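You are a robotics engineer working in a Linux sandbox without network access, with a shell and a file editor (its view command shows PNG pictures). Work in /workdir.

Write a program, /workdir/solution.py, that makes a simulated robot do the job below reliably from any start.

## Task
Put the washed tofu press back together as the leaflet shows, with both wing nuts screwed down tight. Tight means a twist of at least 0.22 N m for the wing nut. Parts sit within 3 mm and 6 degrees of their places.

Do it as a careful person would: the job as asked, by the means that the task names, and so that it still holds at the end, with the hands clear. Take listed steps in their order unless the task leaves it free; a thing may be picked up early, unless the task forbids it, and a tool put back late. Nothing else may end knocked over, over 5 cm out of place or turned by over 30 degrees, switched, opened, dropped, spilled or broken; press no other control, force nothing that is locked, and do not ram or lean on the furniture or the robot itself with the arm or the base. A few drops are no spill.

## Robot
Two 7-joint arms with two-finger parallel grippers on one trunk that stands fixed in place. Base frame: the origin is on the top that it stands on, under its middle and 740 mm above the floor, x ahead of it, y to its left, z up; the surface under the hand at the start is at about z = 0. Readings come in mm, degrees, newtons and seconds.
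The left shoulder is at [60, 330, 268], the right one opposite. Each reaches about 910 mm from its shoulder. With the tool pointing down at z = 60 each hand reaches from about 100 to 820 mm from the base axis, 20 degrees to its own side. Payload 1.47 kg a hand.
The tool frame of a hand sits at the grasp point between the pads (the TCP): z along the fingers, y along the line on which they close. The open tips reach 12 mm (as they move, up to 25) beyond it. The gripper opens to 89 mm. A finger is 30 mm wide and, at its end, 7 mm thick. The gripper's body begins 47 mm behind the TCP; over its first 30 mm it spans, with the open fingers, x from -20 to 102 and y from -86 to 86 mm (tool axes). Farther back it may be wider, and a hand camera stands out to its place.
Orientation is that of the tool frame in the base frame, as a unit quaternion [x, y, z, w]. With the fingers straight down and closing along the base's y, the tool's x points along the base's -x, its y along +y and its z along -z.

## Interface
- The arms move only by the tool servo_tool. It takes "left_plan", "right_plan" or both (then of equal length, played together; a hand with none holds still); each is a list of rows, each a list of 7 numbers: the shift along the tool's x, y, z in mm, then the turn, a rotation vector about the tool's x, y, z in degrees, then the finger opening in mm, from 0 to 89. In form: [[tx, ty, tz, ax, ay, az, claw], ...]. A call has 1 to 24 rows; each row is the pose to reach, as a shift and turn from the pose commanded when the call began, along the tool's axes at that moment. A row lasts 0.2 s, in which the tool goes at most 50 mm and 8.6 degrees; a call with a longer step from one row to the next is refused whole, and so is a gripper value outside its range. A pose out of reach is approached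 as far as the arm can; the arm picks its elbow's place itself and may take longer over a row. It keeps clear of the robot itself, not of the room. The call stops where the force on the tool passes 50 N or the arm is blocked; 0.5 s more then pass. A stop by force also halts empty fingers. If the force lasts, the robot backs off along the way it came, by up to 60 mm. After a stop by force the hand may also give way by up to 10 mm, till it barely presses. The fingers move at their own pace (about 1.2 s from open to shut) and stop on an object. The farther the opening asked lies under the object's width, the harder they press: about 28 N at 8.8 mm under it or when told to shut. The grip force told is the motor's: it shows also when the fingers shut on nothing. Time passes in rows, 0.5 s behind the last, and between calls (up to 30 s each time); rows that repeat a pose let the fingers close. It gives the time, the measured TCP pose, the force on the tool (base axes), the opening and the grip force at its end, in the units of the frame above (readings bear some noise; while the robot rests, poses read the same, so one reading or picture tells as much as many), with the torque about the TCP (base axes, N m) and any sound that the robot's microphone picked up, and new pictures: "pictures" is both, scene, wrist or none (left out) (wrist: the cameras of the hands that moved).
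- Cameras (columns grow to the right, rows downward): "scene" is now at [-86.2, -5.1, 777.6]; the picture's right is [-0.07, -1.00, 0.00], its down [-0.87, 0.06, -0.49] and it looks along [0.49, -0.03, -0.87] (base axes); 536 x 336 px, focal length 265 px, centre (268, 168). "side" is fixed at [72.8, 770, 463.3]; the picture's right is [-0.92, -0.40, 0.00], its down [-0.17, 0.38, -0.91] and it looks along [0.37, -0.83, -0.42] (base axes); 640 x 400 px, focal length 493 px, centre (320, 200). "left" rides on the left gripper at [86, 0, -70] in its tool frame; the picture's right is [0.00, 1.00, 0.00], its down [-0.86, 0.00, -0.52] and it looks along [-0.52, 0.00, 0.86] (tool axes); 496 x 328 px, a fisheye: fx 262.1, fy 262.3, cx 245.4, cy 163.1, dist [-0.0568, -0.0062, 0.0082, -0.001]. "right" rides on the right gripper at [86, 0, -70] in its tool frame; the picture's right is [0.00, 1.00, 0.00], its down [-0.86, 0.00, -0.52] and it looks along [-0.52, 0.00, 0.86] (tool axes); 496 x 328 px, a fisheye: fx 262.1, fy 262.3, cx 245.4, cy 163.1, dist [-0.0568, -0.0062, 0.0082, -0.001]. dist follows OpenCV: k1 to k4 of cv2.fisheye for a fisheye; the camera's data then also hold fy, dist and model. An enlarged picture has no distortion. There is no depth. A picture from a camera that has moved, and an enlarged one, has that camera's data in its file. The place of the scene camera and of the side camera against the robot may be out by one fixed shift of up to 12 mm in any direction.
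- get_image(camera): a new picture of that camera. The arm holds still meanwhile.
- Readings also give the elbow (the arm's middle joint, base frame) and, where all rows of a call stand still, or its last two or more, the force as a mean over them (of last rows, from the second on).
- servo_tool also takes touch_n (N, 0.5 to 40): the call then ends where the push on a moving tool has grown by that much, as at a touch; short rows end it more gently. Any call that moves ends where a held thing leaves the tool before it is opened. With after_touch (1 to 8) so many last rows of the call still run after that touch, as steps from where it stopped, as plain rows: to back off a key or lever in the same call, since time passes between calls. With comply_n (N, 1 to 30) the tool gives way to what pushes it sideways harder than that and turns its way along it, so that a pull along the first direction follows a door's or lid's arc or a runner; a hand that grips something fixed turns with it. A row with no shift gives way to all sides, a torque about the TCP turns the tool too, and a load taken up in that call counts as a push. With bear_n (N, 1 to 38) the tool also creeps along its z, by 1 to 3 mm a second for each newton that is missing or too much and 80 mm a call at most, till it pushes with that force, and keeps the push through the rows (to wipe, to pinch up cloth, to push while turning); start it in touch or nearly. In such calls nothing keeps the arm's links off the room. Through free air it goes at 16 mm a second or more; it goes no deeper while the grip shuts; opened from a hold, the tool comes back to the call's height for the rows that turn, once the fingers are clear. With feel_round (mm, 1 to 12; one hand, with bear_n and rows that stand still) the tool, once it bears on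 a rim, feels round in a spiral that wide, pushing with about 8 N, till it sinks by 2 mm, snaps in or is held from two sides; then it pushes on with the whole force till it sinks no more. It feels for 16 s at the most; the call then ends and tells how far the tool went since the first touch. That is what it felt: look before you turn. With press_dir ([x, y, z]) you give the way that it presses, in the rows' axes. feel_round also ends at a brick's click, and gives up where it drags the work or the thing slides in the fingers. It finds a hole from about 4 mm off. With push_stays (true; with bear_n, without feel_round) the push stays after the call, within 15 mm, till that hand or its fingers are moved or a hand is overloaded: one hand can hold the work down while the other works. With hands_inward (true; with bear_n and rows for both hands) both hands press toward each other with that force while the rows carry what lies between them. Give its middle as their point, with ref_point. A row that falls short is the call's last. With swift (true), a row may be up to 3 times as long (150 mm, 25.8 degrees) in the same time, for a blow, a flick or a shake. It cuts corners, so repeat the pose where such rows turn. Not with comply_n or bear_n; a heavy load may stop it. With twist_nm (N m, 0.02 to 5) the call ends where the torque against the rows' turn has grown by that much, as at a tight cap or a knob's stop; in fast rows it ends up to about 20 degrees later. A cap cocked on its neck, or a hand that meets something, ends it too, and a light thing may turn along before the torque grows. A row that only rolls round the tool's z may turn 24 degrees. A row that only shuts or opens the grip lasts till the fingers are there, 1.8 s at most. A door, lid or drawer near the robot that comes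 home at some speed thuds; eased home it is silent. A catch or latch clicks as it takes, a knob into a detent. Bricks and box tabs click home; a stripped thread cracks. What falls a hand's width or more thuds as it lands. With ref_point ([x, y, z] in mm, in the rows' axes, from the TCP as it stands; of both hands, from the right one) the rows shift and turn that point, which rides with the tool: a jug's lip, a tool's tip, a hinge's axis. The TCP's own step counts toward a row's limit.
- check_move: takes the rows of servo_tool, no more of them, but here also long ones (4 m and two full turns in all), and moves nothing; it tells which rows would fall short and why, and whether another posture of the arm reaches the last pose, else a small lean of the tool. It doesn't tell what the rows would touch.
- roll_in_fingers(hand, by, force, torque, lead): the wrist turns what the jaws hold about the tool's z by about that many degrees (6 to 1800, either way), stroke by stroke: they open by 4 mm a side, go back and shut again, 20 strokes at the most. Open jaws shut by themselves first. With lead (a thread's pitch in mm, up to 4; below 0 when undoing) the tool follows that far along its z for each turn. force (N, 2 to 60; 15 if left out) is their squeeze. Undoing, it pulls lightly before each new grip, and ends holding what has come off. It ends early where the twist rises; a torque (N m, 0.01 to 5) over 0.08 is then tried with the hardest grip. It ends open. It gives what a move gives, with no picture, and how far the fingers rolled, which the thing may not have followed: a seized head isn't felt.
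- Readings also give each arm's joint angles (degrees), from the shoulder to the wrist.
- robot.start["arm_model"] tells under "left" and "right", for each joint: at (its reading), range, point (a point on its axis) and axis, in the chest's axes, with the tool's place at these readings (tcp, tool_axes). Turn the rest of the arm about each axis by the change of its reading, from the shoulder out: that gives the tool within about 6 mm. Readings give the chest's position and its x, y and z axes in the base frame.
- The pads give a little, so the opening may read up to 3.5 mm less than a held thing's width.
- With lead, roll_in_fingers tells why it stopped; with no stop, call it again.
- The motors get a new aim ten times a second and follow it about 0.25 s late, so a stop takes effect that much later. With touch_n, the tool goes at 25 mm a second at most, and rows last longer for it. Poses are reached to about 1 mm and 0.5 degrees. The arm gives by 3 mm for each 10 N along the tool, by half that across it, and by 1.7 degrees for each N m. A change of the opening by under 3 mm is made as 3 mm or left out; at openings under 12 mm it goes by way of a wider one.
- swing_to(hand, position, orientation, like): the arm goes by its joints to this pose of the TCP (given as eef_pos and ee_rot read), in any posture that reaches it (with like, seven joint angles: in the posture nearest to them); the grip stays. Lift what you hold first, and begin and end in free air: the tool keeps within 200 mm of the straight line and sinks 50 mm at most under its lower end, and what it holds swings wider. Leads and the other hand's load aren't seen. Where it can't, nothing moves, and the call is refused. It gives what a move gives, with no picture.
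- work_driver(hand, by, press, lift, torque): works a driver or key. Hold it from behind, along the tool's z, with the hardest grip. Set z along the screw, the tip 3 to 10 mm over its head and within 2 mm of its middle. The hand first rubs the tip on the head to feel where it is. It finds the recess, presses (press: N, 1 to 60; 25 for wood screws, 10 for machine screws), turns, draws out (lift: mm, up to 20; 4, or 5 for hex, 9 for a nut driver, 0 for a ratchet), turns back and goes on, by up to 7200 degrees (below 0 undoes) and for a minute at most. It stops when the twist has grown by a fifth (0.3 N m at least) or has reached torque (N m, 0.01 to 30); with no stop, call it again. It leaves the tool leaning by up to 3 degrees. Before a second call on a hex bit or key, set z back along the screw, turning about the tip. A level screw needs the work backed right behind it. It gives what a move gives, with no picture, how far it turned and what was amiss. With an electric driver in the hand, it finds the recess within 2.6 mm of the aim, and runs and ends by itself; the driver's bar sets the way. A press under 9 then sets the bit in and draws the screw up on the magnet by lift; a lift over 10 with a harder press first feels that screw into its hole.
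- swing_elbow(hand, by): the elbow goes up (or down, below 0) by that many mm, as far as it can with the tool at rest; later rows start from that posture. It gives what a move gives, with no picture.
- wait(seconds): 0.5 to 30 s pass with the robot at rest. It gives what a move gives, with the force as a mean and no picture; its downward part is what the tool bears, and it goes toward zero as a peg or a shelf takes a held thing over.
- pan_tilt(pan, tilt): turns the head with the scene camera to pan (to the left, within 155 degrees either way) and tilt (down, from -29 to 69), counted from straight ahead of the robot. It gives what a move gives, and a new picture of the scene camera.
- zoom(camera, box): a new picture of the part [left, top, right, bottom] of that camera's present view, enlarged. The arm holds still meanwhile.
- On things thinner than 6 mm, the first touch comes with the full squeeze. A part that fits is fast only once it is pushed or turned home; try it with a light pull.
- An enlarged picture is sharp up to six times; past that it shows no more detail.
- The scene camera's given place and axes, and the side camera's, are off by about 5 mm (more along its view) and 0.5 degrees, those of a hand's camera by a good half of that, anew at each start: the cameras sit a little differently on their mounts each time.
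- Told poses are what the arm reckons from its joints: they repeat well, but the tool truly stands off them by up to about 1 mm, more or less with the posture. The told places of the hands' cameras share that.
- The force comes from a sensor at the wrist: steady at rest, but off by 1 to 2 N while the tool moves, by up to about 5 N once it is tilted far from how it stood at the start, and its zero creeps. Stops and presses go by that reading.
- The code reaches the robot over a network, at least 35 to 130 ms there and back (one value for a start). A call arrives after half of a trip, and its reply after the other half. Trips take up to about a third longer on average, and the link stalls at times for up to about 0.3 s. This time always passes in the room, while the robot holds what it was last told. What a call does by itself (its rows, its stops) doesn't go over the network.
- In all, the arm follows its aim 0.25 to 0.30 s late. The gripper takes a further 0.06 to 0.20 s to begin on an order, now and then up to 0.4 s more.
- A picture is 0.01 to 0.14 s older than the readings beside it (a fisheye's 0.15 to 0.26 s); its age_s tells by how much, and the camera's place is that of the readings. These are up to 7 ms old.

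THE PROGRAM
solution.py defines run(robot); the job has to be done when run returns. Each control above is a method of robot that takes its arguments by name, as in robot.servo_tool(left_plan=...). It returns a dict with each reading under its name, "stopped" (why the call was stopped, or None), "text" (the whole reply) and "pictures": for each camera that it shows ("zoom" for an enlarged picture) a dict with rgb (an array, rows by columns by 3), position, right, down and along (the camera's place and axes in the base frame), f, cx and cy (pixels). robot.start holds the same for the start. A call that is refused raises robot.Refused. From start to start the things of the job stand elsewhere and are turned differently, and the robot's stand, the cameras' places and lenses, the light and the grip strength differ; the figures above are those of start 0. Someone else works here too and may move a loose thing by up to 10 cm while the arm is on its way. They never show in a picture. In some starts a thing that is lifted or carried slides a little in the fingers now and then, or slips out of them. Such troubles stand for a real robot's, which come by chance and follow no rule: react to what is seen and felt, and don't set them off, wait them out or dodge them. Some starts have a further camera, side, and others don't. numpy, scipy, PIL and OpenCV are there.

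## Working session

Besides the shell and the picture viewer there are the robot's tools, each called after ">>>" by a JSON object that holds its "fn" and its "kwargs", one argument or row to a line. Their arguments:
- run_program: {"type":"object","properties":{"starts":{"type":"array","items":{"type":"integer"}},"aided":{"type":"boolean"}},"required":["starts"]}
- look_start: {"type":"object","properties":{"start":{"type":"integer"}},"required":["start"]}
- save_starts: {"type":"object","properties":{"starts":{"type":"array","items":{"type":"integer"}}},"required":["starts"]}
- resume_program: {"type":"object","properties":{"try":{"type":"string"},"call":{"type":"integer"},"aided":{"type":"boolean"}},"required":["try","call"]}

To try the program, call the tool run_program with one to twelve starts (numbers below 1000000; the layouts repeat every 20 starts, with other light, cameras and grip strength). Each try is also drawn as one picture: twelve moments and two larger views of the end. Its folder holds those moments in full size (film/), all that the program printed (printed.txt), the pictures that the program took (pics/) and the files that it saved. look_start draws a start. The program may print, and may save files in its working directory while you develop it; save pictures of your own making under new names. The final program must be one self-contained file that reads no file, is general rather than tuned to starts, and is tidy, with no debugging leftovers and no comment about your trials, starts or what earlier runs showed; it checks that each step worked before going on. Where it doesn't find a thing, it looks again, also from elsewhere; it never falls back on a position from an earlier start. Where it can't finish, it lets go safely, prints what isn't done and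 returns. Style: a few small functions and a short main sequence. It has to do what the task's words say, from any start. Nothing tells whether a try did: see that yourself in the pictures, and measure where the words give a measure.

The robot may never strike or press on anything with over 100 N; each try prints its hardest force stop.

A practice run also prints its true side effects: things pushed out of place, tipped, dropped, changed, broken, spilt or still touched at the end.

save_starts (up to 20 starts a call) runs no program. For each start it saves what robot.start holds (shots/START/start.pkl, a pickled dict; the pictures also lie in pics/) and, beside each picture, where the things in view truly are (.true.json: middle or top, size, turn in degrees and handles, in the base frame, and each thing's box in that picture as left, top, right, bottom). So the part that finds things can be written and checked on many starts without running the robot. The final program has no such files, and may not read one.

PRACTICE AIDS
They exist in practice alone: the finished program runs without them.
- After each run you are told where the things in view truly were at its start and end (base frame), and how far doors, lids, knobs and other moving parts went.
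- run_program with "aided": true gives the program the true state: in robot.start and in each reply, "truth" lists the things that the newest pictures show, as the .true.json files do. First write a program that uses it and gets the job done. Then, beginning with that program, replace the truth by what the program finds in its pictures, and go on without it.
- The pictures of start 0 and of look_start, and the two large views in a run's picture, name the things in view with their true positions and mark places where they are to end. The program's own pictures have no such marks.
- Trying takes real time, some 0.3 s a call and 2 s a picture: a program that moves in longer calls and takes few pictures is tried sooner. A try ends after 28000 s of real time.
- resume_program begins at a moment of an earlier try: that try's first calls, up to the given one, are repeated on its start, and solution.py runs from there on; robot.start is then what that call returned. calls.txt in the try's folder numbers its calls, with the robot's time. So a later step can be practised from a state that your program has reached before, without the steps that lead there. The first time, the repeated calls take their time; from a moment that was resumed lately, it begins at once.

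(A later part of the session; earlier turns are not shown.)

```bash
    """The surroundings of the spot as a hand sees them from high up, or None."""
    point = np.array([*spot[:2], 0.0])
    arm = face_anyhow(cell, point, 440, swivel)
    if arm is None:
        return None
    camera = arm.pose @ MOUNT
    tiles = [arm.look(apply(camera, 400 * box_corners((0, 0.72 * x), (-0.1, y), [1])), settle=(x, y) == (-1, -0.8))
             for x in SIDES for y in (-0.8, 0.6)]
    return overhead(tiles, box_corners(*zip(*square(point, 330)), (0, 70)), 0.9)


def pick_out(cell, things, view, area):
    """Notes the poses of those unknown things that the view shows."""
    for thing in things:
        if thing.pose is None:
            merit, pose = locate(thing.kind, view, area, cell.occluders(thing))
            note("locate", thing.kind.name, merit, *([] if pose is None else [pose[:3, 3], yaw_of(pose), tilt_of(pose)]))  #D
            if merit > SURE and sum(gap_between(pose, earlier)[0] < 15 for earlier in thing.sought_at) < 2:
                thing.pose = pose
    dump("pick_out", view, cell.around())  #D


def seek(cell, thing):
    """Looks for the thing where it was last, then with the head, then from further places."""
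    last = [pose[:2, 3] for pose in thing.sought_at[-1:]]
    spots = sorted(np.array(LOOKOUTS), key=lambda spot: sum(norm(spot - place) for place in last))
    for spot, swivel in [(place, 0) for place in last] + [(None, 0)] + [(spot, swivel) for swivel in (0, 90) for spot in spots]:
        view = lookout(cell, spot, swivel) if spot is not None else None if cell.holder() else overview(cell)
        if view is not None:
            pick_out(cell, [thing], view, TABLE if spot is None else square(spot, 250))
        if thing.pose is not None:
            return
    raise Trouble(f"the {thing.kind.name} is nowhere to be seen")


def refind(cell, arm, thing):
    """Looks at the thing from where the hand is; it is lost if it doesn't show there."""
    kind, others = thing.kind, cell.occluders(thing)
    view = arm.look(apply(thing.pose, kind.middle + box_corners(*zip(-kind.extent - 6, kind.extent + 6))))
    guesses = [thing.pose @ turn("z", roll) for roll in ((0, -20, 20, -38, 38) if kind is NUT else (0,))]
    spread = (2, 2, 2, 6, 6, 6) if kind is NUT else (4, 4, 4, 4, 4, 3)
    best = surest(examine(kind, guess, view, spread, others) for guess in guesses)
    if best.merit < SURE:
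        best = surest([best, locate(kind, view, square(thing.middle, 50), others)])
    dump("refind", view, [(kind, best.pose)], kind.name, best.merit, untwist(inv(thing.pose) @ best.pose), others=others)  #D
    if best.merit > LIKELY:
        thing.pose = best.pose
    else:
        thing.lose()


def measure_base(cell, view, spread=(1.5, 1.5, 0.7, 0.2, 0.2, 0.7)):
    """Corrects the base's pose from the view; where it has been moved, finds it anew and tells so."""
    base, before = cell.base, cell.base.pose
    pose, share, _ = fit(BASE, before, [view], spread, cell.occluders(base))
    dump("base", view, [(BASE, pose)], share, untwist(inv(before) @ pose), others=cell.occluders(base))  #D
    if share < LIKELY:
        base.lose()
        try:
            seek(cell, base)
            pose = min((base.pose @ twin for twin in BASE.twins), key=lambda twin: gap_between(twin, before)[1])
        finally:
            base.pose = before
        pose = upright(*pose[:2, 3], 0, yaw_of(pose))
        base.sought_at.clear()
    cell.set_base(pose)
    return share >= LIKELY


def calibrate(cell, arm):
    """Finds how the hand's camera sits on its mount, from views of the base from several sides."""
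    base, sightings, spread = cell.base, [], (9, 9, 6, 1, 1, 2)
    for slants in (((-110, 0), (-90, 10), (-130, 20)), ((0, 20), (30, 30), (-30, 30)),
                   ((110, 0), (90, 10), (130, 20)), ((0, -15), (40, -15), (-40, -15), (0, 0))):
        if face(cell, arm, base.pose[:3, 3], 310, slants):
            view = arm.look(base.outline)
            guess = fit(BASE, base.pose, [view], spread, cell.occluders(base))[0]
            pose, share, information = fit(BASE, guess, [view], spread, cell.occluders(base))
            dump("cal", view, [(BASE, pose)], share)  #D
            if share < LIKELY:
                measure_base(cell, view)
                raise Trouble("the base was not where it had been")
            sightings.append((view.told, inv(view.pose) @ pose, information))

    def stand(x):
        return upright(*base.pose[:2, 3], 0, yaw_of(base.pose)) @ upright(*x[6:8], 0, x[8])

    def misfits(x):
        rows = [x[:6] / (3, 3, 5, 0.3, 0.3, 0.3)]
        for told, seen, information in sightings:
            doubt = np.linalg.cholesky(inv(information) + np.diag(np.repeat([0.15, 0.03], 3) ** 2))
            rows.append(np.linalg.solve(doubt, untwist(inv(stand(x)) @ told @ twist(x[:6]) @ seen)))
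        return np.concatenate(rows)

    best = least_squares(misfits, np.zeros(9))
    note("calibrated", arm.name, best.x, best.cost)  #D
    if len(sightings) < 3 or best.cost > 400:
        raise Trouble(f"the {arm.name} camera's views of the base don't agree")
    arm.correction, base.pose = twist(best.x[:6]), stand(best.x)


def align_head(cell, view):
    """Shifts the head's camera so that the base shows where the hands found it."""
    pose, share, _ = fit(BASE, cell.base.pose, [view], (9, 9, 12, 0.7, 0.7, 2))
    for _ in range(2 if share > SURE else 0):
        correction = shift(*(cell.base.pose - pose)[:3, 3])
        view.pose, cell.head_correction = correction @ view.pose, correction @ cell.head_correction
        pose = fit(BASE, correction @ pose, [view], (4, 4, 12, 0.7, 0.7, 1))[0]
    note("head", share, cell.head_correction[:3, 3])  #D


def find_boards(cell, view):
    """A board is told by the walls that stand in its cleats."""
    for kind, wall_kind, slots in ((FIRST_BOARD, LONG_WALL, (shift(0, 15, 8), shift(0, 95, 8))),
                                   (SECOND_BOARD, SHORT_WALL, (upright(-95, -65, 8, 90), upright(-30, -65, 8, 90)))):
        (board,) = cell.of(kind)
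        walls = [upright(*wall.pose[:2, 3], 8, yaw_of(wall.pose)) for wall in cell.of(wall_kind) if wall.pose is not None]
        guesses = [wall @ twin @ inv(slot) for wall in walls for twin in wall_kind.twins for slot in slots]
        if board.pose is None and guesses:
            merit, pose = surest(examine(kind, guess, view, (5, 5, 1, 0.3, 0.3, 1.5), cell.occluders(board)) for guess in guesses)
            note("board", merit, pose[:3, 3], yaw_of(pose))  #D
            board.pose = upright(*pose[:2, 3], 0, yaw_of(pose)) if merit > LIKELY else None


def sharpen(cell, view):
    """Improves the poses of the loose things that the view shows well."""
    for thing in cell.of(*PARTS, *BOARDS):
        if thing.pose is not None:
            flat = thing.kind in BOARDS
            merit, pose = examine(thing.kind, thing.pose, view, (3, 3, 0.3, 0.1, 0.1, 1) if flat else (3, 3, 3, 3, 3, 2),
                                  cell.occluders(thing))
            if merit > SURE:
                note("sharpen", thing.kind.name, merit, apply(pose, thing.kind.middle) - thing.middle)  #D
                thing.pose = pose
EOF
cat > p8_parts.py <<'EOF'
from p7_look import *
# ---------------------------------------------------------------- taking and putting

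HOVER, OVER_STUDS = 65.0, STUD_TOP + 14

# Heights over the seat: at the entry a part first meets the others, at the release the hand can go no lower,
# and from the lodge on it can't miss its seat.
Step = collections.namedtuple("Step", "kind seat entry release lodge")
STEPS = [Step(FLOOR, shift(z=24), 9, 0, 2.5),
         *[Step(LONG_WALL, shift(0, 37 * side, 19), 5, 0, 2.2) for side in SIDES],
         *[Step(SHORT_WALL, upright(76 * side, 0, 24, 90), 55, 19, 23) for side in SIDES],
         Step(LID, shift(z=36), 43, 0, 35),
         Step(BAR, shift(z=BAR_TOP - 16), 35, 0, 26)]


def grip(arm, thing, grasp):
    """Shuts the fingers; where they meet something of another width, opens them again."""
    arm.fingers(grasp.width - 10)
    note("grip", arm.gap, arm.reading("force"))  #D
    if abs(arm.gap - grasp.width) > 3.5:
        arm.fingers(grasp.width + grasp.play)
        return False
    arm.held, arm.hold, arm.width = thing, inv(grasp.tool), arm.gap
    return True


def pick(arm, thing, grasp):
    """Goes down on the thing from above it and lifts it; tells whether it is then in the hand."""
    tool, opening = thing.pose @ grasp.tool @ inv(arm.bias), min(OPEN, grasp.width + grasp.play)
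    arm.fingers(opening)
    if arm.line(raised(tool, 8), 5, touch_n=6):
        if thing.kind is NUT:
            arm.line(raised(tool, -5), 1, touch_n=2.5)
            arm.go(raised(arm.aim, finger_reach(grasp.width) - finger_reach(opening) + 0.5))
        else:
            arm.line(tool, 2.5, touch_n=6)
    note("down", str(arm.reply["stopped"])[:18], (arm.pose - tool)[:3, 3])  #D
    taken = arm.pose[2, 3] - tool[2, 3] < 3.5 and grip(arm, thing, grasp)
    arm.line(raised(arm.aim, 15), 5)
    arm.check_hold()
    arm.go(raised(tool, 50))
    arm.check_hold()
    return taken


def take(cell, thing, planner):
    """Looks closely at the thing and picks it up by the best of the planner's plans, which it gives."""
    seen_from, misses = None, 0
    for _ in range(16):
        if thing.pose is None:
            seek(cell, thing)
            seen_from = None
        plans = planner(cell, thing)
        if not plans:
            arm = face_anyhow(cell, thing.middle, 280) if seen_from is None else None
            if arm is None:
                break
        else:
            arm, grasp, angles = plans[0][1:4]
            note("plan", thing.kind.name, arm.name, plans[0].cost, untwist(grasp.tool), angles)  #D
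            try:
                cell.travel(arm, raised(thing.pose @ grasp.tool, HOVER), angles)
                if not arm.reaches(thing.pose @ grasp.tool):
                    raise NoWay("out of reach")
            except NoWay as trouble:
                note("refused", trouble)  #D
                arm.refused.append(angles)
                continue
            if seen_from is not None and gap_between(seen_from, arm.aim)[0] < 25:
                if pick(arm, thing, grasp):
                    thing.sought_at.clear()
                    return plans[0]
                misses += 1
                if misses % 2 == 0:
                    arm.refused.append(angles)
        if arm.opening < OPEN:
            arm.fingers(OPEN)
        refind(cell, arm, thing)
        seen_from = arm.aim
    raise NoWay(f"no way was found to take the {thing.kind.name}")


def measure_hold(cell, arm, view):
    """Finds how the thing lies in the fingers, between which it may have slid."""
    thing, closing = arm.held, np.abs(arm.hold[1, :3]) > 0.7
    for slide, swivel in ((2.5, 3), (8, 8), (25, 12)):
        spread = np.r_[np.where(closing, 0.6, slide), np.where(closing, swivel, 3 if thing.kind is NUT else 0.7)]
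        pose, share, _ = fit(thing.kind, view.tool @ arm.hold, [view], spread, cell.around())
        dump("hold", view, [(thing.kind, pose)], share, untwist(inv(view.tool @ arm.hold) @ pose))  #D
        if share > 0.45:
            arm.hold, thing.pose = inv(view.tool) @ pose, pose
            return
    raise Trouble(f"the {thing.kind.name} can't be made out in the hand")


def let_go(arm):
    thing, thing.pose = arm.held, arm.load_pose
    arm.held = None
    arm.fingers(arm.width + (18 if thing.kind is NUT else 7))
    arm.line(raised(arm.aim, 35), 10)


def lay_down(cell, arm, target):
    """Lowers what the hand holds at the target until it touches, and lets go."""
    goal = target @ inv(arm.hold) @ inv(arm.bias)
    cell.travel(arm, raised(goal, 25))
    if arm.line(raised(goal, 5), 4, touch_n=4):
        arm.line(raised(goal, -12), 1.2, touch_n=2)
    arm.check_hold()
    let_go(arm)


def put_aside(cell, arm):
    """Stands what the hand holds on a free place."""
    attitude = upright(0, 0, 0, -yaw_of(arm.load_pose)) @ arm.load_pose
    attitude = min((rest @ twin for rest in arm.held.kind.rests for twin in arm.held.kind.twins),
                   key=lambda rest: norm(rest[2, :3] - attitude[2, :3]))
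    places = free_places(cell, arm.held, attitude)
    tools = [raised(place, 4) @ inv(arm.hold) for place in places]
    hand = swept_hand(round(arm.width), 8)
    costs = [crowding(hand, tool, cell.obstacles()) for tool in tools] + cell.postures(arm, tools, 110)[1] if tools else []
    if min(costs, default=np.inf) == np.inf:
        raise NoWay(f"there is no room for the {arm.held.kind.name}")
    lay_down(cell, arm, places[np.argmin(costs)])


def line_up(cell, arm, seat, entry):
    """Brings the held part to just over its seat, by what the hand's camera shows of both."""
    thing, heights = arm.held, [max(OVER_STUDS - seat[2, 3], entry + 20)] + [entry + 6] * 4
    cell.travel(arm, raised(cell.base.pose @ seat @ inv(arm.hold), heights[0]))
    for height in heights[1:]:
        view = arm.look(np.vstack([apply(cell.base.pose, BASE.points), apply(arm.load_pose, thing.kind.corners)]))
        measure_hold(cell, arm, arm.look(thing.outline, False) if thing.kind is NUT else view)
        if not measure_base(cell, view):
            raise Moved("the base has been moved")
        error = untwist(inv(cell.base.pose @ seat) @ thing.pose)
        note("error", error)  #D
        if norm(error[:2]) < 0.35 and abs(error[5]) * thing.kind.extent[0] < 25 and abs(error[2]) < entry + 10:
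            return
        goal = raised(cell.base.pose @ seat @ inv(arm.hold), height) @ inv(view.tool) @ arm.aim
        if not (arm.line(raised(goal, 10)) and arm.line(goal, 5)):
            raise Trouble(f"the {thing.kind.name} was held up over its seat")


def lower(cell, arm, seat, step):
    """Lowers the held part into its seat, feeling round for it if need be; tells whether it lodged."""
    def height():
        return arm.load_pose[2, 3] - (cell.base.pose @ seat)[2, 3]

    hand, goal = swept_hand(round(arm.width), 6), cell.base.pose @ seat @ inv(arm.hold)
    stops = [stop for stop in np.arange(-3, step.lodge) if clearance(apply(raised(goal, max(stop, 0)), hand), cell.obstacles()) > 1]
    if not stops:
        raise Trouble(f"the {step.kind.name} is held so that the hand is in the way")
    arm.line(raised(arm.aim, stops[0] - height()), 2.5, touch_n=6)
    note("lowered", stops[0], str(arm.reply["stopped"])[:18], untwist(inv(cell.base.pose @ seat) @ arm.load_pose))  #D
    arm.check_hold()
    if height() > step.lodge:
        down = (-arm.aim[2, :3]).tolist()
        arm.play([[0, 0, 0, 0, 0, 0, arm.opening]] * 2, bear_n=9, feel_round=3, press_dir=down)
        note("felt", arm.reply["stopped"], untwist(inv(cell.base.pose @ seat) @ arm.load_pose), arm.reply["text"][:200])  #D
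        arm.check_hold()
    return height() <= step.lodge


def insert(cell, arm, seat, step):
    for _ in range(3):
        line_up(cell, arm, seat, step.entry)
        if lower(cell, arm, seat, step):
            return
    raise Trouble(f"the {step.kind.name} doesn't go in")


def misfit(cell, thing, seat):
    """How far the thing is from the seat: sideways, in height and in degrees."""
    place = min((cell.base.pose @ seat @ twin for twin in thing.kind.twins), key=lambda pose: gap_between(pose, thing.pose)[1])
    offset = thing.middle - apply(place, thing.kind.middle)
    return np.array([norm(offset[:2]), offset[2], gap_between(place, thing.pose)[1]])


def sits(cell, arm, thing, seat):
    """Looks whether the thing sits in the seat, first from where the hand is and then from the side."""
    arm.fingers(OPEN)
    arm.go(raised(arm.aim, 45))
    for swivel in (None, 70, -70):
        if swivel is not None and not face(cell, arm, cell.base.pose[:3, 3], 330, [(swivel, -10), (swivel, 10), (0, 0)]):
            continue
        thing.pose = cell.base.pose @ seat if thing.pose is None or swivel is None else thing.pose
        view = arm.look(cell.base.outline if thing.kind is not NUT else np.vstack([thing.outline, thing.middle + 40]))
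        if not measure_base(cell, view):
            thing.pose = None
            continue
        merit, thing.pose = surest(examine(thing.kind, raised(cell.base.pose @ seat, lift), view, (2, 2, 3, 2, 2, 2),
                                           cell.occluders(thing)) for lift in (0, 8, 18))
        dump("sits", view, [(thing.kind, thing.pose)], merit, misfit(cell, thing, seat), others=cell.occluders(thing))  #D
        if merit > 0.45 and (np.abs(misfit(cell, thing, seat)) < (2.6, 1.8, 3)).all():
            return True
    if thing.pose is not None and merit <= 0.45:
        thing.lose()
    return False


def press_home(cell, arm, thing):
    """Pushes on the middle of the thing's top with shut fingers."""
    top = apply(thing.pose, thing.kind.skin)
    top = top[norm(top[:, :2] - thing.middle[:2], axis=1) < 14, 2].max()
    tools = [pointing_down(*thing.middle[:2], top + finger_reach(0), yaw_of(thing.pose) + yaw) for yaw in range(0, 360, 90)]
    angles, costs = cell.postures(arm, tools, 60)
    costs += [crowding(swept_hand(0, 0), raised(tool, -3), cell.obstacles(thing)) for tool in tools]
    if costs.min() < np.inf:
        tool = tools[costs.argmin()]
        arm.fingers(0)
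        cell.travel(arm, raised(tool, 30), angles[costs.argmin()])
        arm.line(raised(tool, -20), 3, touch_n=10)
        arm.go(raised(tool, 35), 10)


def meeting(cell, first, second):
    """Where one hand can pass a thing to the other, each leaning to its own side, and the taker's posture; or None."""
    giver, taker = first.grasp.tool, second.grasp.tool
    hands = [(hand_shape(round(first.grasp.width + play)), giver) for play in (0, 12)]
    if giver[:3, 2] @ taker[:3, 2] > 0.5 or min(
            hand.distance(apply(inv(at) @ taker, swept_hand(second.grasp.width, 14))).min() for hand, at in hands) < 10:
        return None
    axes = [unit(giver[:3, 2] + taker[:3, 2]), unit(giver[:3, 2] - taker[:3, 2])]
    pose = shift(360, 0, 230)
    pose[:3, :3] = Rotation.align_vectors([(0, 0, -1), (0, -first.arm.side, 0)], axes)[0].as_matrix()
    costs = [cell.postures(plan.arm, [pose @ plan.grasp.tool @ shift(z=-back) for back in (0, 90)])[1] for plan in (first, second)]
    return pose if np.max(costs) < np.inf else None


def handover_plans(cell, thing, targets):
    """A plan whose target is a meeting with the other hand and that hand's plan, for a thing that has fallen over."""
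    grasps = [grasp for grasp in grasps_of(thing.kind) if np.abs(grasp.tool[:3, 2]).max() > 0.99]
    firsts = plans_for(cell, thing, thing.pose, [thing.pose], grasps, breadth=20)
    seconds = [plan for target in targets for plan in plans_for(cell, thing, target, [target], grasps, breadth=20)]
    pairs = sorted(((first, second) for first in firsts for second in seconds if first.arm is not second.arm
                    and abs(first.grasp.tool[0, 3] - second.grasp.tool[0, 3]) > 45),
                   key=lambda pair: pair[0].cost + pair[1].cost)
    for first, second in pairs[:3000]:
        pose = meeting(cell, first, second)
        if pose is not None:
            return [first._replace(target=(pose, second))]
    return []


def hand_over(cell, giver, pose, plan):
    """Passes the held thing to the other hand at the meeting pose."""
    thing, taker = giver.held, plan.arm
    cell.travel(giver, pose @ inv(giver.hold))
    measure_hold(cell, giver, giver.look(apply(giver.load_pose, thing.kind.corners)))
    taker.fingers(plan.grasp.width + 20)
    cell.travel(taker, thing.pose @ plan.grasp.tool @ shift(z=-90))
    measure_hold(cell, giver, giver.look(thing.outline))
    tool = thing.pose @ plan.grasp.tool @ inv(taker.bias)
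    taker.go(tool @ shift(z=-45))
    if not (taker.line(tool, 4, touch_n=4) and grip(taker, thing, plan.grasp)):
        taker.go(tool @ shift(z=-90))
        raise Trouble(f"the {thing.kind.name} could not be handed over")
    giver.held = None
    giver.fingers(giver.width + 12)
    giver.go(giver.aim @ shift(z=-90))
    taker.check_hold()


def assemble(cell, thing, step):
    """Brings the part from wherever it is into its seat."""
    def planner(cell, thing):
        targets = [raised(cell.base.pose @ step.seat @ twin, step.release) for twin in thing.kind.twins]
        return plans_for(cell, thing, thing.pose, targets, grasps_of(thing.kind)) or handover_plans(cell, thing, targets)

    if not cell.holder(thing):
        plan = take(cell, thing, planner)
        if isinstance(plan.target, tuple):
            hand_over(cell, plan.arm, *plan.target)
            plan = plan.target[1]
        thing.aimed_at = inv(cell.base.pose) @ raised(plan.target, -step.release)
    arm, seat = cell.holder(thing), thing.aimed_at
    insert(cell, arm, seat, step)
    let_go(arm)
    if not sits(cell, arm, thing, seat):
        if thing.pose is not None and (misfit(cell, thing, seat) < (3, step.lodge + 2, 12)).all():
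            press_home(cell, arm, thing)
        if thing.pose is None or not sits(cell, arm, thing, seat):
            raise Trouble(f"the {thing.kind.name} doesn't sit in its place")
    thing.seat, thing.pose = seat, cell.base.pose @ seat
EOF
sed -i 's/^class NoWay(Trouble):/class Moved(Trouble):\n    """The base is no longer where the step was aimed."""\n\n\nclass NoWay(Trouble):/' p5_arm.py
sed -i 's/        self.sought_at = \[\]/        self.aimed_at, self.sought_at = None, []/' p6_cell.py
cat > p9_nuts.py <<'EOF'
from p8_parts import *
# ---------------------------------------------------------------- the wing nuts

THREAD_START, PITCH = 124.7, 1.25
STROKE, LAG, FORK, FORK_OPEN = 230.0, 27.0, 20.5, 56.0
SNUG, TIGHT = 0.1, 0.33
HUB_GRASPS = [Grasp(shift(z=2) @ turn("x", 180) @ turn("z", spin) @ shift(z=-finger_reach(18)), 18, 0) for spin in (0, 180)]


def stands(nut):
    return tilt_of(nut.pose) < 12


def even_out(nut):
    """Takes the wings as level and the nut as resting on the table or a board, as near as it does."""
    lowest, tips = nut.outline[:, 2].min(), apply(nut.pose, (0, 0, 17))
    ground = 0 if lowest < 4 else 8 if lowest < 12 else lowest
    if stands(nut):
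        nut.pose = upright(*nut.pose[:2, 3], ground, yaw_of(nut.pose))
    elif tilt_of(nut.pose) < 168:
        heading = np.degrees(np.arctan2(nut.pose[0, 2], -nut.pose[1, 2]))
        nut.pose = upright(*tips[:2], tips[2] + ground - lowest, heading) @ turn("x", tilt_of(nut.pose)) @ shift(z=-17)
    return ground


def tipping_plans(cell, nut):
    """Ways to take a lying nut by its wing tips and set it down tipped up, or failing that just elsewhere."""
    level = Thing(NUT, nut.pose)
    ground, tilt = even_out(level), tilt_of(nut.pose)
    over = upright(*apply(level.pose, (0, 0, 17))[:2], ground + 1.5 + finger_reach(41), yaw_of(level.pose))
    grasps = [Grasp(inv(level.pose) @ over @ shift(y=-offset) @ turn("x", 180) @ turn("z", spin), 41, abs(offset - 5) / 4, play)
              for offset in (-9, -5, 0, 5, 9, 12) for spin in (90, -90) for play in (13, 9)]
    grasps = [grasp._replace(cost=grasp.cost + 3 * (grasp.play < 13)) for grasp in grasps]
    nut.pose = level.pose
    for tip in (min(63, tilt), 0):
        targets = [raised(place, 5) for place in free_places(cell, nut, turn("x", tilt - tip))]
        plans = plans_for(cell, nut, nut.pose, targets, grasps, 70)
        if plans:
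            return plans
    return []


def nudge(cell, nut):
    """Pushes a nut that can't be taken where it lies some way into the open."""
    obstacles, options = cell.obstacles(nut), []
    for heading, yaw, lift in itertools.product(range(0, 360, 30), (0, 180), (2, 10)):
        line = upright(*nut.middle[:2], nut.outline[:, 2].min() + lift + finger_reach(0), heading)
        tools = [line @ shift(x) @ pointing_down(0, 0, 0, yaw + 90) for x in (-34, -15, 5, 25)]
        room = clearance(apply(line @ shift(45, 0, -finger_reach(0) - lift + 5), circle((0, 0, 0), 25)), obstacles, 5)
        cost = sum(crowding(swept_hand(0, 0), tool, obstacles) for tool in tools) + lift / 4 - room
        for arm in cell.arms if cost < np.inf else ():
            angles, costs = cell.postures(arm, tools, 110)
            options.append((cost + costs.max(), arm, tools, angles[0]))
    cost, arm, tools, angles = min(options, key=lambda option: option[0], default=(np.inf, None, None, None))
    if cost == np.inf:
        raise NoWay("a wing nut lies out of reach")
    arm.fingers(0)
    cell.travel(arm, raised(tools[0], HOVER), angles)
    if arm.line(tools[0], 4, touch_n=4):
        arm.line(tools[-1], 4, touch_n=4)
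    arm.go(raised(arm.aim, HOVER))
    nut.lose()


def sweep(cell, arm, stud):
    """The cost of a stroke at the stud, the tool's yaw at which it starts, and the arm's posture halfway."""
    hand, options = hand_shape(round(FORK_OPEN)).skin, []
    place = *stud[:2, 3], BAR_TOP + 4 + finger_reach(FORK)
    obstacles = [(thing.kind, thing.pose) for thing in cell.of(LEAFLET) if thing.pose is not None] + cell.frame
    for swivel in (0, 20, -20, 40, -40):
        start = outward(arm, stud[:3, 3]) + swivel + STROKE / 2
        tools = [pointing_down(*place, start - angle) for angle in np.linspace(0, STROKE, 9)]
        angles, costs = cell.postures(arm, tools)
        room = min(clearance(apply(tool, hand), obstacles, 30) for tool in tools)
        options.append((costs.max() + abs(swivel) / 20 + (30 - room if room > 8 else np.inf), start))
    return min(options)


def turn_nut(arm, degrees, limit, **options):
    """Turns the hand clockwise; tells whether the twist grew by the limit."""
    count = int(np.ceil(degrees / options.pop("pace", 20)))
    arm.play([[0, 0, 0, 0, 0, degrees * (row + 1) / count, arm.opening] for row in range(count)], twist_nm=limit, **options)
    note("turn", degrees, limit, str(arm.reply["stopped"])[:60], arm.pose[2, 3], arm.angles[6], arm.reading("force"), str(arm.reading("wrist_torque")), arm.gap)  #D
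    return bool(arm.reply["stopped"])


def start_nut(cell, nut, side):
    """Brings the nut from wherever it is onto its stud and gives it the first turn."""
    step = Step(NUT, shift(side * STUD_X, 0, THREAD_START), STUD_TOP - THREAD_START, 0, 4)

    def planner(cell, nut):
        if not stands(nut):
            return tipping_plans(cell, nut)
        even_out(nut)
        stud = cell.base.pose @ step.seat
        able = [arm for arm in cell.arms if sweep(cell, arm, stud)[0] < np.inf]
        plans = plans_for(cell, nut, nut.pose, [stud @ turn("z", yaw) for yaw in range(0, 360, 60)], HUB_GRASPS)
        return ([plan._replace(target=None) for plan in plans if plan.arm in able]
                or plans_for(cell, nut, nut.pose, [raised(place, 5) for place in free_places(cell, nut, np.eye(4))
                                                   if place[1, 3] * nut.pose[1, 3] < 0], HUB_GRASPS))

    for _ in range(5):
        if cell.holder(nut) and tilt_of(cell.holder(nut).load_pose) < 20:
            break
        try:
            plan = take(cell, nut, planner)
        except NoWay:
            nudge(cell, nut)
            continue
        if plan.target is not None:
            lay_down(cell, plan.arm, raised(plan.target, -5))
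            if tilt_of(nut.pose) < 40:
                nut.pose = upright(*nut.pose[:2, 3], plan.target[2, 3] - 8, yaw_of(nut.pose))
    arm = cell.holder(nut)
    if arm is None:
        raise Trouble("a wing nut doesn't come to stand")
    yaw = sweep(cell, arm, cell.base.pose @ step.seat)[1] + yaw_of(turn("x", 180) @ arm.hold)
    insert(cell, arm, step.seat @ turn("z", yaw - yaw_of(cell.base.pose)), step)
    turn_nut(arm, STROKE, 0.2, bear_n=3)
    nut.pose = upright(*(cell.base.pose @ step.seat)[:3, 3], yaw_of(arm.load_pose) + LAG)
    nut.seat, arm.held = inv(cell.base.pose) @ nut.pose, None
    arm.fingers(FORK_OPEN)
    measure_nut(cell, arm, nut)
    return arm


def measure_nut(cell, arm, nut):
    """Looks how far down its stud the nut is, and how its wings stand."""
    view = arm.look(apply(nut.pose, box_corners((-24, 24), (-24, 24), (-6, 26))))
    merit, pose = surest(examine(NUT, nut.pose @ turn("z", yaw), view, (1, 1, 1.5, 1, 1, 8), cell.occluders(nut))
                         for yaw in (0, -25, 25))
    if merit < SURE:
        merit, pose = surest(examine(NUT, nut.pose @ turn("z", yaw), view, (2, 2, 4, 3, 3, 8), cell.occluders(nut))
                             for yaw in range(0, 180, 20))
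    dump("nut", view, [(NUT, pose)], merit, pose[2, 3], untwist(inv(nut.pose) @ pose))  #D
    if merit < LIKELY or tilt_of(pose) > 8 or pose[2, 3] > THREAD_START + 4:
        nut.lose()
        raise Trouble("a wing nut is not on its stud")
    nut.pose = upright(*pose[:3, 3], yaw_of(pose))
    nut.seat = inv(cell.base.pose) @ nut.pose


def fork(cell, arm, nut, start):
    """Sets the jaws on either side of the nut's wings; gives the degrees that are left of the stroke."""
    spent = (start - yaw_of(nut.pose)) % 180
    tool = pointing_down(*nut.pose[:2, 3], nut.pose[2, 3] + 4 + finger_reach(FORK), start - spent) @ inv(arm.bias)
    if norm((tool - arm.aim)[:2, 3]) > 5:
        arm.fingers(FORK_OPEN)
        cell.travel(arm, raised(tool, 30))
        measure_nut(cell, arm, nut)
        return fork(cell, arm, nut, start + 10) if arm.line(raised(arm.aim, -25), 4, touch_n=5) else 0
    back = (yaw_of(tool) - yaw_of(arm.aim) + 60) % 360 - 60
    move, count = untwist(inv(arm.aim) @ tool)[:3], int(abs(back) / 22) + 1
    arm.play([[*move * (row + 1) / count, 0, 0, -back * (row + 1) / count, FORK_OPEN] for row in range(count)])
    arm.go(tool)
    arm.fingers(FORK)
    return STROKE - spent


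def screw(cell, arm, nut, torque, down_to=0.0):
    """Screws the nut on until it takes the torque, or until it is down to that height."""
    start = sweep(cell, arm, nut.pose)[1]
    for _ in range(22):
        left = (nut.pose[2, 3] - down_to) / PITCH * 360
        if left < 40:
            return
        degrees = min(fork(cell, arm, nut, start), left + LAG)
        before, slow = yaw_of(arm.pose), nut.pose[2, 3] < BAR_TOP + 1 and not down_to
        met = turn_nut(arm, degrees, torque, pace=10 if slow else 20)
        nut.pose = nut.pose @ turn("z", -max(0, (before - yaw_of(arm.pose) + 5) % 360 - 5 - LAG))
        arm.fingers(FORK_OPEN)
        measure_nut(cell, arm, nut)
        if met:
            return
    raise Trouble("a wing nut doesn't get tight")


# ---------------------------------------------------------------- the job

def persist(cell, action, *arguments):
    """Tries the action several times, and clears up what a failure leaves."""
    for attempt in range(6):
        try:
            return action(cell, *arguments)
        except Trouble as trouble:
            note("TROUBLE", trouble)  #D
            print(f"Trying again, because {trouble}.")
            last = trouble
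            if not isinstance(trouble, Moved):
                clear_up(cell)
    raise last


def clear_up(cell):
    """Lifts the hands out of the work, and puts down what they still hold."""
    for arm in cell.arms:
        arm.refused.clear()
        try:
            arm.line(raised(arm.aim, np.clip(OVER_STUDS + 30 - arm.aim[2, 3], 0, 60)), 10)
            arm.check_hold()
            if arm.held:
                put_aside(cell, arm)
        except Trouble as trouble:
            print(f"While clearing up, {trouble}.")


def survey(cell):
    view = overview(cell)
    pick_out(cell, cell.of(LEAFLET, BASE), view, TABLE)
    if cell.base.pose is None:
        seek(cell, cell.base)
    for arm in cell.arms:
        persist(cell, calibrate, arm)
    align_head(cell, view)
    pick_out(cell, cell.of(*PARTS), view, TABLE)
    find_boards(cell, view)
    for spot in np.array(LOOKOUTS[1::-1]):
        view = lookout(cell, spot)
        if view is not None:
            sharpen(cell, view)
            pick_out(cell, cell.of(*PARTS), view, square(spot, 250))
            find_boards(cell, view)


def next_loose(cell, kind, place):
    """Of the things of that kind that aren't yet on the press, the one best to take next."""
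    loose = [thing for thing in cell.of(kind) if thing.seat is None]
    return min(loose, key=lambda thing: np.inf if thing.pose is None else norm(thing.middle - place[:3, 3]))


def fasten(cell):
    """Runs the first nut down to the bar and the second till it is snug, then tightens them in turn."""
    nuts = []
    for side in SIDES:
        nut = next_loose(cell, NUT, cell.base.pose @ shift(side * STUD_X))
        arm = persist(cell, start_nut, nut, side)
        persist(cell, screw, arm, nut, SNUG, 0 if nuts else BAR_TOP + 0.2)
        nuts.append((arm, nut))
    for torque in (TIGHT * 0.6, TIGHT, TIGHT):
        for arm, nut in nuts:
            persist(cell, screw, arm, nut, torque)


def run(robot):
    cell = Cell(robot)
    try:
        survey(cell)
        for step in STEPS:
            persist(cell, assemble, next_loose(cell, step.kind, cell.base.pose @ step.seat), step)
            save(cell, step.kind.name)  #D
        fasten(cell)
    except Trouble as trouble:
        print(f"Not done, because {trouble}.")
        clear_up(cell)
    for arm in cell.arms:
        cell.park(arm)
EOF
cat > res.py <<'EOF'
def resumed(robot,run,start,name='state'):
    st=pickle.load(open('/workdir/shots/%d/start.pkl'%(start%20),'rb')); st.update({k:v for k,v in robot.start.items() if k!='pictures'}); robot.start=st
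    cell=Cell(robot); S=pickle.load(open('/workdir/runs/%s/%s.pkl'%(run,name),'rb'))
    byname={k.name:k for k in KINDS.values()}
    cell.things=[]
    for n,p,seat in S[:13]:
        cell.things.append(Thing(byname[n],p)); cell.things[-1].seat=seat
    for a,c in zip(cell.arms,S[13:15]): a.correction=c; a.opening=min(OPEN,round(a.gap))
    if len(S)>15: cell.head_correction=S[15]
    return cell
EOF
cat >> debug.py <<'EOF'
_s=[0]
def save(cell,tag=''):
    _s[0]+=1
    t=max(a.reply.get('t',0) for a in cell.arms)
    note('SAVED state%d'%_s[0],tag,'t',t)
    pickle.dump([(t.kind.name, t.pose, t.seat) for t in cell.things] + [a.correction for a in cell.arms]+[cell.head_correction], open("state%d.pkl"%_s[0], "wb"))
EOF
sed -i 's/^from p6_cell import \*/from p9_nuts import */' tr.py
python3 build.py && python3 -m pyflakes ../solution.py 2>&1 | head -20
```

```text
python3.13: No module named pyflakesbash: git: command not found
```

>>> {"fn": "run_program", "kwargs": {
  "starts": [0],
  "aided": false
}}

```text
start 0: the program ran to its end; ended at 1169 s after 920 calls; force stops 0; side effects: none; picture: runs/018_start0/film.png
truly, at the start (base frame, mm): tofu press base middle [351.0, -34.0, 68.0], turned 34.0 degrees; slotted floor middle [187.0, 252.0, 11.0], turned 85.0 degrees; long side wall middle [363.0, 275.0, 38.0], turned -92.0 degrees; short end wall middle [292.0, -261.0, 36.0], turned 0.0 degrees; long side wall middle [443.0, 272.0, 38.0], turned -92.0 degrees; short end wall middle [292.0, -326.0, 36.0], turned 0.0 degrees; pressing lid middle [382.0, -452.0, 41.0], turned -103.0 degrees; cross bar middle [484.0, -462.0, 20.0], turned 77.0 degrees; wing nut middle [172.0, 116.0, 9.0], turned 171.0 degrees; wing nut middle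 [246.0, -458.0, 17.0], turned 178.0 degrees; tofu press leaflet middle [622.0, -40.0, 133.0], turned -90.0 degrees; second tofu press board middle [357.0, -357.0, 9.0], turned -90.0 degrees; first tofu press board middle [348.0, 276.0, 9.0], turned -92.0 degrees
truly, at the end (base frame, mm): tofu press base middle [351.0, -34.0, 68.0], turned 34.0 degrees; slotted floor middle [352.0, -34.0, 30.0], turned 35.0 degrees; long side wall middle [373.0, -64.0, 49.0], turned -146.0 degrees; short end wall middle [289.0, -77.0, 52.0], turned -55.0 degrees; long side wall middle [331.0, -3.0, 49.0], turned -145.0 degrees; short end wall middle [415.0, 9.0, 52.0], turned -55.0 degrees; pressing lid middle [353.0, -33.0, 69.0], turned 35.0 degrees; cross bar middle [351.0, -34.0, 110.0], turned -145.0 degrees; wing nut middle [266.0, -93.0, 129.0], turned -160.0 degrees; wing nut middle [437.0, 25.0, 129.0], turned -141.0 degrees
Trying again, because the base has been moved.
```

```bash
cd /workdir
cp solution.py tmp/sol_018.py; sed -n '1,/SAVED state7/p' runs/018_start0/log.txt | cut -c1-150 | grep -v '^#.* hold\|^grip\|^down'
```

```text
locate leaflet 0.97 [545 -28 -4.57] -0.13 0.43
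locate base 0.96 [360 -25 5.16] 34.13 0.66
#1 pick_out
#2 cal 0.92
#3 cal 0.93
#4 cal 0.91
#5 cal 0.96
calibrated left [-0.59 -0.47 8.84 0.19 -0.01 0.05 -12.96 -2.34 0.34] 28.76
#6 cal 0.89
#7 cal 0.94
#8 cal 0.89
#9 cal 0.89
calibrated right [2.56 -1.53 3.03 0.03 -0.16 0.08 -0.08 -1.51 -0.14] 10.45
head 0.95 [-8.53 -10.52 -5.31]
locate long wall 0.86 [443 270 13.13] 87.32 0.37
locate long wall 0.85 [363 273 13.49] 87.31 0.33
locate short wall 0.92 [289 -327 6.61] 179.50 0.13
locate short wall 0.87 [290 -263 5.86] 179.57 0.37
locate lid 0.71 [379 -454 4.56] 76.08 0.61
locate cross bar 0.98 [487 -468 0.56] 76.37 9.54
locate slotted floor 0.88 [190 253 7.02] 84.97 11.73
locate wing nut 0.89 [170 105 12.93] 171.54 89.80
locate wing nut 0.41 [536 -250 14.83] 163.43 93.40
#10 pick_out
board 1.00 [351 276 0.32] -92.57
board 0.94 [354 -358 -2.00] -90.55
sharpen short wall 0.81 [2.78 0.47 0.38]
sharpen short wall 0.82 [1.68 1.03 0.99]
sharpen lid 0.92 [3.95 2.14 3.71]
sharpen cross bar 0.99 [-3.54 6.15 11.97]
sharpen second board 0.92 [3.82 0.81 -1.19]
locate wing nut 0.87 [245 -470 16.24] -179.84 98.08
#11 pick_out
sharpen long wall 0.85 [-1.41 2.55 -3.37]
sharpen long wall 0.90 [-1.36 1.53 -4.48]
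sharpen slotted floor 0.96 [-4.27 -2.21 -2.29]
sharpen first board 0.95 [-4.03 -0.72 -0.52]
#12 pick_out
plan slotted floor left 12.58 [-24 0.00 26 180 0.00 0.00] [102 -14.49 -28 173 136 -23 21]
#13 refind slotted floor 0.96 [1.33 -2.15 1.06 -0.45 -0.38 -0.29]
plan slotted floor left 12.35 [-24 0.00 26 180 0.00 0.00] [102 -14.63 -28 173 135 -23 22]
swing refused [98 -39 -26 164 148 -54 2.70] [55 2.63 -0.17 123 0.01 55 89]
swing refused [98 -39 -26 164 148 -54 2.70] [76 -18.14 -12.93 144 74 0.55 46]
swing refused [85 -28 -17.60 154 112 -26 24] [76 -18.14 -12.93 144 74 0.55 46]
#15 base 0.92 [0.35 1.40 0.16 -0.00 -0.02 0.46]
error [-1.91 -1.45 125 0.47 0.17 -0.65]
#17 base 1.00 [-0.34 0.49 0.15 0.07 -0.07 -0.31]
error [1.08 -0.09 15.50 -0.14 0.15 0.19]
#19 base 0.99 [-0.21 0.05 -0.08 0.01 0.00 -0.02]
error [-0.32 -0.29 14.90 -0.17 0.17 0.19]
#21 base 0.99 [0.03 -0.25 0.01 0.02 -0.01 0.00]
error [-0.36 0.88 12.07 -0.07 3.83 0.13]
lowered -3.00 stopped in row 8 ( [-0.13 -0.72 -0.06 -0.14 0.13 -0.09]
#22 base 0.97 [0.37 -0.01 -0.14 -0.04 0.02 -0.03]
#23 sits 1.00 [0.68 -0.03 0.18]
SAVED state1 slotted floor t 161.40
plan long wall left 2.91 [-0.00 0.00 59 180 0.00 0.00] [10.02 -13.00 0.39 161 0.25 32 98]
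#24 refind long wall 0.87 [0.88 0.05 0.63 -0.03 -0.93 0.06]
plan long wall left 2.91 [-0.00 0.00 59 180 0.00 0.00] [10.41 -13.07 0.41 161 -1.48 32 100]
#26 base 0.93 [-0.07 0.13 0.49 0.03 -0.03 -0.02]
error [-1.02 -0.09 130 -0.58 1.29 -0.20]
#28 base 0.92 [-0.06 -0.31 -0.14 -0.05 0.01 0.01]
error [-0.61 -1.78 11.78 -0.01 0.02 -0.17]
#30 base 0.95 [0.35 0.22 -0.27 -0.03 0.01 0.03]
error [-0.10 -0.13 10.90 0.12 0.00 0.32]
#32 base 0.98 [-0.31 0.12 -0.03 -0.02 -0.01 -0.01]
error [-0.02 0.35 11.03 0.17 -0.01 -0.18]
lowered -3.00 stopped in row 6 ( [-0.16 0.38 0.23 0.24 -0.15 -0.18]
#33 base 0.91 [-0.11 -0.08 0.18 0.14 0.01 -0.04]
#34 sits 0.93 [0.36 0.93 0.73]
SAVED state2 long wall t 211.60
plan long wall left 2.54 [-0.00 0.00 59 180 0.00 0.00] [8.98 1.09 -0.18 146 -0.79 33 97]
#35 refind long wall 0.92 [-0.33 0.19 -0.28 0.12 -0.32 0.07]
plan long wall left 2.44 [-0.00 0.00 59 180 0.00 0.00] [9.20 1.22 -0.19 146 -1.34 33 98]
#37 base 0.97 [0.26 -0.02 0.18 -0.01 -0.01 0.06]
error [-2.48 0.16 130 -0.37 0.41 -0.08]
#39 base 0.60 [-0.09 0.13 -0.43 0.02 0.06 0.01]
error [0.59 -0.34 10.97 -0.20 -0.04 -0.02]
#41 base 0.67 [-0.17 0.01 0.19 -0.01 -0.03 -0.01]
error [0.23 0.51 11.32 0.52 0.12 0.49]
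#43 base 0.63 [0.30 -0.07 -0.20 0.01 0.04 0.04]
error [-0.53 -0.44 11.04 -0.15 -0.04 -0.02]
lowered -3.00 stopped in row 6 ( [0.24 0.15 -0.06 -0.07 -0.19 -0.02]
#44 base 0.89 [-0.33 0.15 0.15 0.05 -0.05 -0.05]
#45 sits 0.97 [0.36 1.04 0.75]
SAVED state3 long wall t 260.90
plan short wall left 7.32 [-30 0.00 63 0.00 180 0.00] [67 44 -0.89 79 0.71 57 66]
#46 refind short wall 0.99 [0.54 -1.07 0.65 0.02 -0.03 0.13]
plan short wall left 7.15 [-30 0.00 63 0.00 180 0.00] [67 44 -0.89 79 0.74 57 66]
#48 base 0.73 [0.26 -0.18 0.22 -0.06 0.17 0.07]
error [-1.74 1.49 122 -0.23 3.51 0.08]
#50 base 0.69 [0.09 -0.46 -0.20 -0.26 0.01 -0.15]
error [0.51 -0.38 61 0.02 -0.39 0.21]
#52 base 0.64 [-0.07 0.59 -0.16 0.20 -0.03 0.04]
error [-0.57 0.97 61 0.40 0.26 -0.32]
#54 base 0.71 [-0.19 0.10 -0.03 0.20 0.02 -0.07]
error [0.14 -0.80 61 -0.30 0.27 0.24]
lowered 18 None [0.31 0.28 17.47 0.13 -0.03 -0.26]
#55 base 0.79 [0.02 0.09 0.17 0.08 0.01 0.07]
#56 sits 0.98 [0.08 -0.07 0.62]
SAVED state4 short wall t 310.20
plan short wall right 7.75 [-24 0.00 60 0.00 150 0.00] [0.58 1.38 -0.00 145 0.13 64 0.59]
#57 refind short wall 0.98 [-0.37 -0.06 0.72 -0.11 0.29 -0.06]
plan short wall right 7.46 [-24 0.00 60 0.00 150 0.00] [0.49 1.01 -0.00 145 0.22 64 0.47]
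#59 base 0.94 [0.12 -1.36 0.05 -0.14 -0.18 -0.11]
error [1.08 0.53 126 0.43 -0.12 -0.03]
#61 base 0.95 [0.14 0.10 -0.26 0.03 -0.03 -0.07]
error [-0.33 0.13 61 0.01 0.17 -0.02]
#63 base 0.85 [0.23 0.07 -0.31 0.16 -0.04 0.04]
error [0.74 -0.36 62 -0.21 -0.38 -0.04]
#65 base 0.94 [-0.12 0.13 -0.07 0.06 -0.03 -0.06]
error [0.45 0.18 61 0.20 0.45 -0.01]
lowered 16 stopped in row 16  [0.06 -0.37 28 -0.06 -0.03 0.40]
felt stopped in row 2 (right hand): it sank and bears again, or is held from two sides; the commanded pose is now the measured one [-1.66 -0.78 11.54 
left_eef_pos: [0.1, 730.0, 239.5]
left_ee_rot: [0.867, 0.498, 0.0, 0.002]
left_force: [-0.1, -0.1, 0.0]
left_mean force: [-0.16, -0.06, 0.13]
left_wrist_torque: [0.03, -0.02, 0.0]
left_finger
#66 base 0.83 [0.32 0.71 0.22 0.07 0.00 0.12]
#67 sits 0.99 [1.44 0.16 0.43]
SAVED state5 short wall t 366.20
plan lid right 2.93 [-0.00 0.00 65 0.00 180 0.00] [-20 -6.53 0.07 153 -1.09 34 83]
#68 refind lid 0.78 [-0.39 0.01 -0.24 -0.57 -0.76 -0.14]
plan lid right 2.76 [-0.00 0.00 65 0.00 180 0.00] [-21 -6.83 0.09 154 0.43 33 82]
#70 base 0.93 [-0.66 -1.95 0.15 -0.07 0.06 0.13]
error [-0.21 -1.22 113 -0.24 1.04 -0.09]
#72 base 0.75 [0.31 0.19 -0.02 -0.12 -0.05 -0.07]
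error [-0.95 -0.36 49 -0.17 0.18 -0.07]
#74 base 0.76 [0.19 -0.17 0.11 -0.14 -0.03 -0.01]
error [-0.37 0.26 49 0.15 -0.07 -0.07]
#76 base 0.81 [-0.00 0.14 0.03 -0.15 -0.02 0.00]
error [0.81 0.36 49 0.01 -0.08 -0.09]
lowered -3 stopped in row 21  [-1.16 -0.76 -0.22 -0.36 0.27 -0.09]
#77 base 0.90 [-0.09 -0.08 0.11 -0.07 0.12 0.01]
#78 sits 0.88 [1.93 0.15 0.18]
SAVED state6 lid t 416.20
plan cross bar right 2.47 [-0.00 0.00 27 0.00 180 0.00] [-18.57 19.27 -0.64 125 6.34 44 79]
#79 refind cross bar 0.97 [-0.26 0.34 -1.54 0.92 -0.16 0.17]
plan cross bar right 2.60 [-0.00 0.00 27 0.00 180 0.00] [-18.63 20.00 -0.65 124 6.28 45 78]
#80 refind cross bar 0.39 [-44 32 8.27 47 71 79]
locate cross bar 0.89 [566 -506 -1.00] 77.01 1.21
#81 pick_out
plan cross bar right 4.05 [-0.00 0.00 30 0.00 180 0.00] [-17.78 28 -1.59 114 1.72 36 82]
#82 refind cross bar 0.85 [0.47 0.55 -1.87 1.30 -0.96 0.10]
plan cross bar right 3.79 [-0.00 0.00 30 0.00 180 0.00] [-18.15 29 -1.47 113 2.90 38 81]
#84 base 0.90 [-0.22 0.28 0.26 0.00 -0.02 -0.02]
error [-1.30 1.73 56 -0.04 1.28 -0.62]
#86 base 0.54 [0.00 -0.15 -0.27 -0.00 -0.01 0.03]
locate base 0.33 [592 -98 1.72] 90.68 1.45
#87 pick_out
locate base 0.28 [356 -43 0.17] 39.59 0.21
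#88 pick_out
locate base 0.43 [352 -36 -2.51] 34.69 0.24
#89 pick_out
locate base 0.17 [-72 -21 1.21] 179.63 0.32
#90 pick_out
locate base 0.36 [683 -130 0.42] 90.03 0.29
#91 pick_out
locate base 0.20 [540 -123 0.23] 90.62 0.53
#92 pick_out
locate base 0.19 [646 102 -0.96] 176.53 0.12
#93 pick_out
locate base 0.16 [366 559 -0.44] 33.05 0.35
#94 pick_out
locate base 0.12 [153 -285 -1.08] 89.79 0.25
#95 pick_out
locate base 0.48 [350 -35 0.03] 34.39 0.18
#96 pick_out
locate base 0.75 [351 -34 2.18] 34.35 1.07
#97 pick_out
TROUBLE the base has been moved
#99 base 0.87 [0.03 -0.67 0.45 0.00 -0.07 0.06]
error [1.76 -0.48 49 0.34 -0.37 0.27]
#101 base 0.85 [0.11 -0.02 -0.19 0.01 -0.03 -0.00]
error [0.04 0.09 42 -0.08 -0.17 -0.23]
#103 base 0.88 [-0.25 -0.29 -0.05 0.00 -0.02 0.03]
error [-0.02 0.02 40 -0.08 -0.18 0.25]
#105 base 0.85 [0.16 0.38 0.06 0.02 -0.00 -0.03]
error [-0.15 0.22 41 0.24 0.20 -0.21]
lowered -3 None [0.20 -0.23 -0.92 -0.37 -0.21 0.29]
#106 base 0.88 [0.09 -0.06 -0.12 0.02 0.00 0.05]
#107 sits 0.97 [0.35 -0.24 0.44]
SAVED state7 cross bar t 589.50
```

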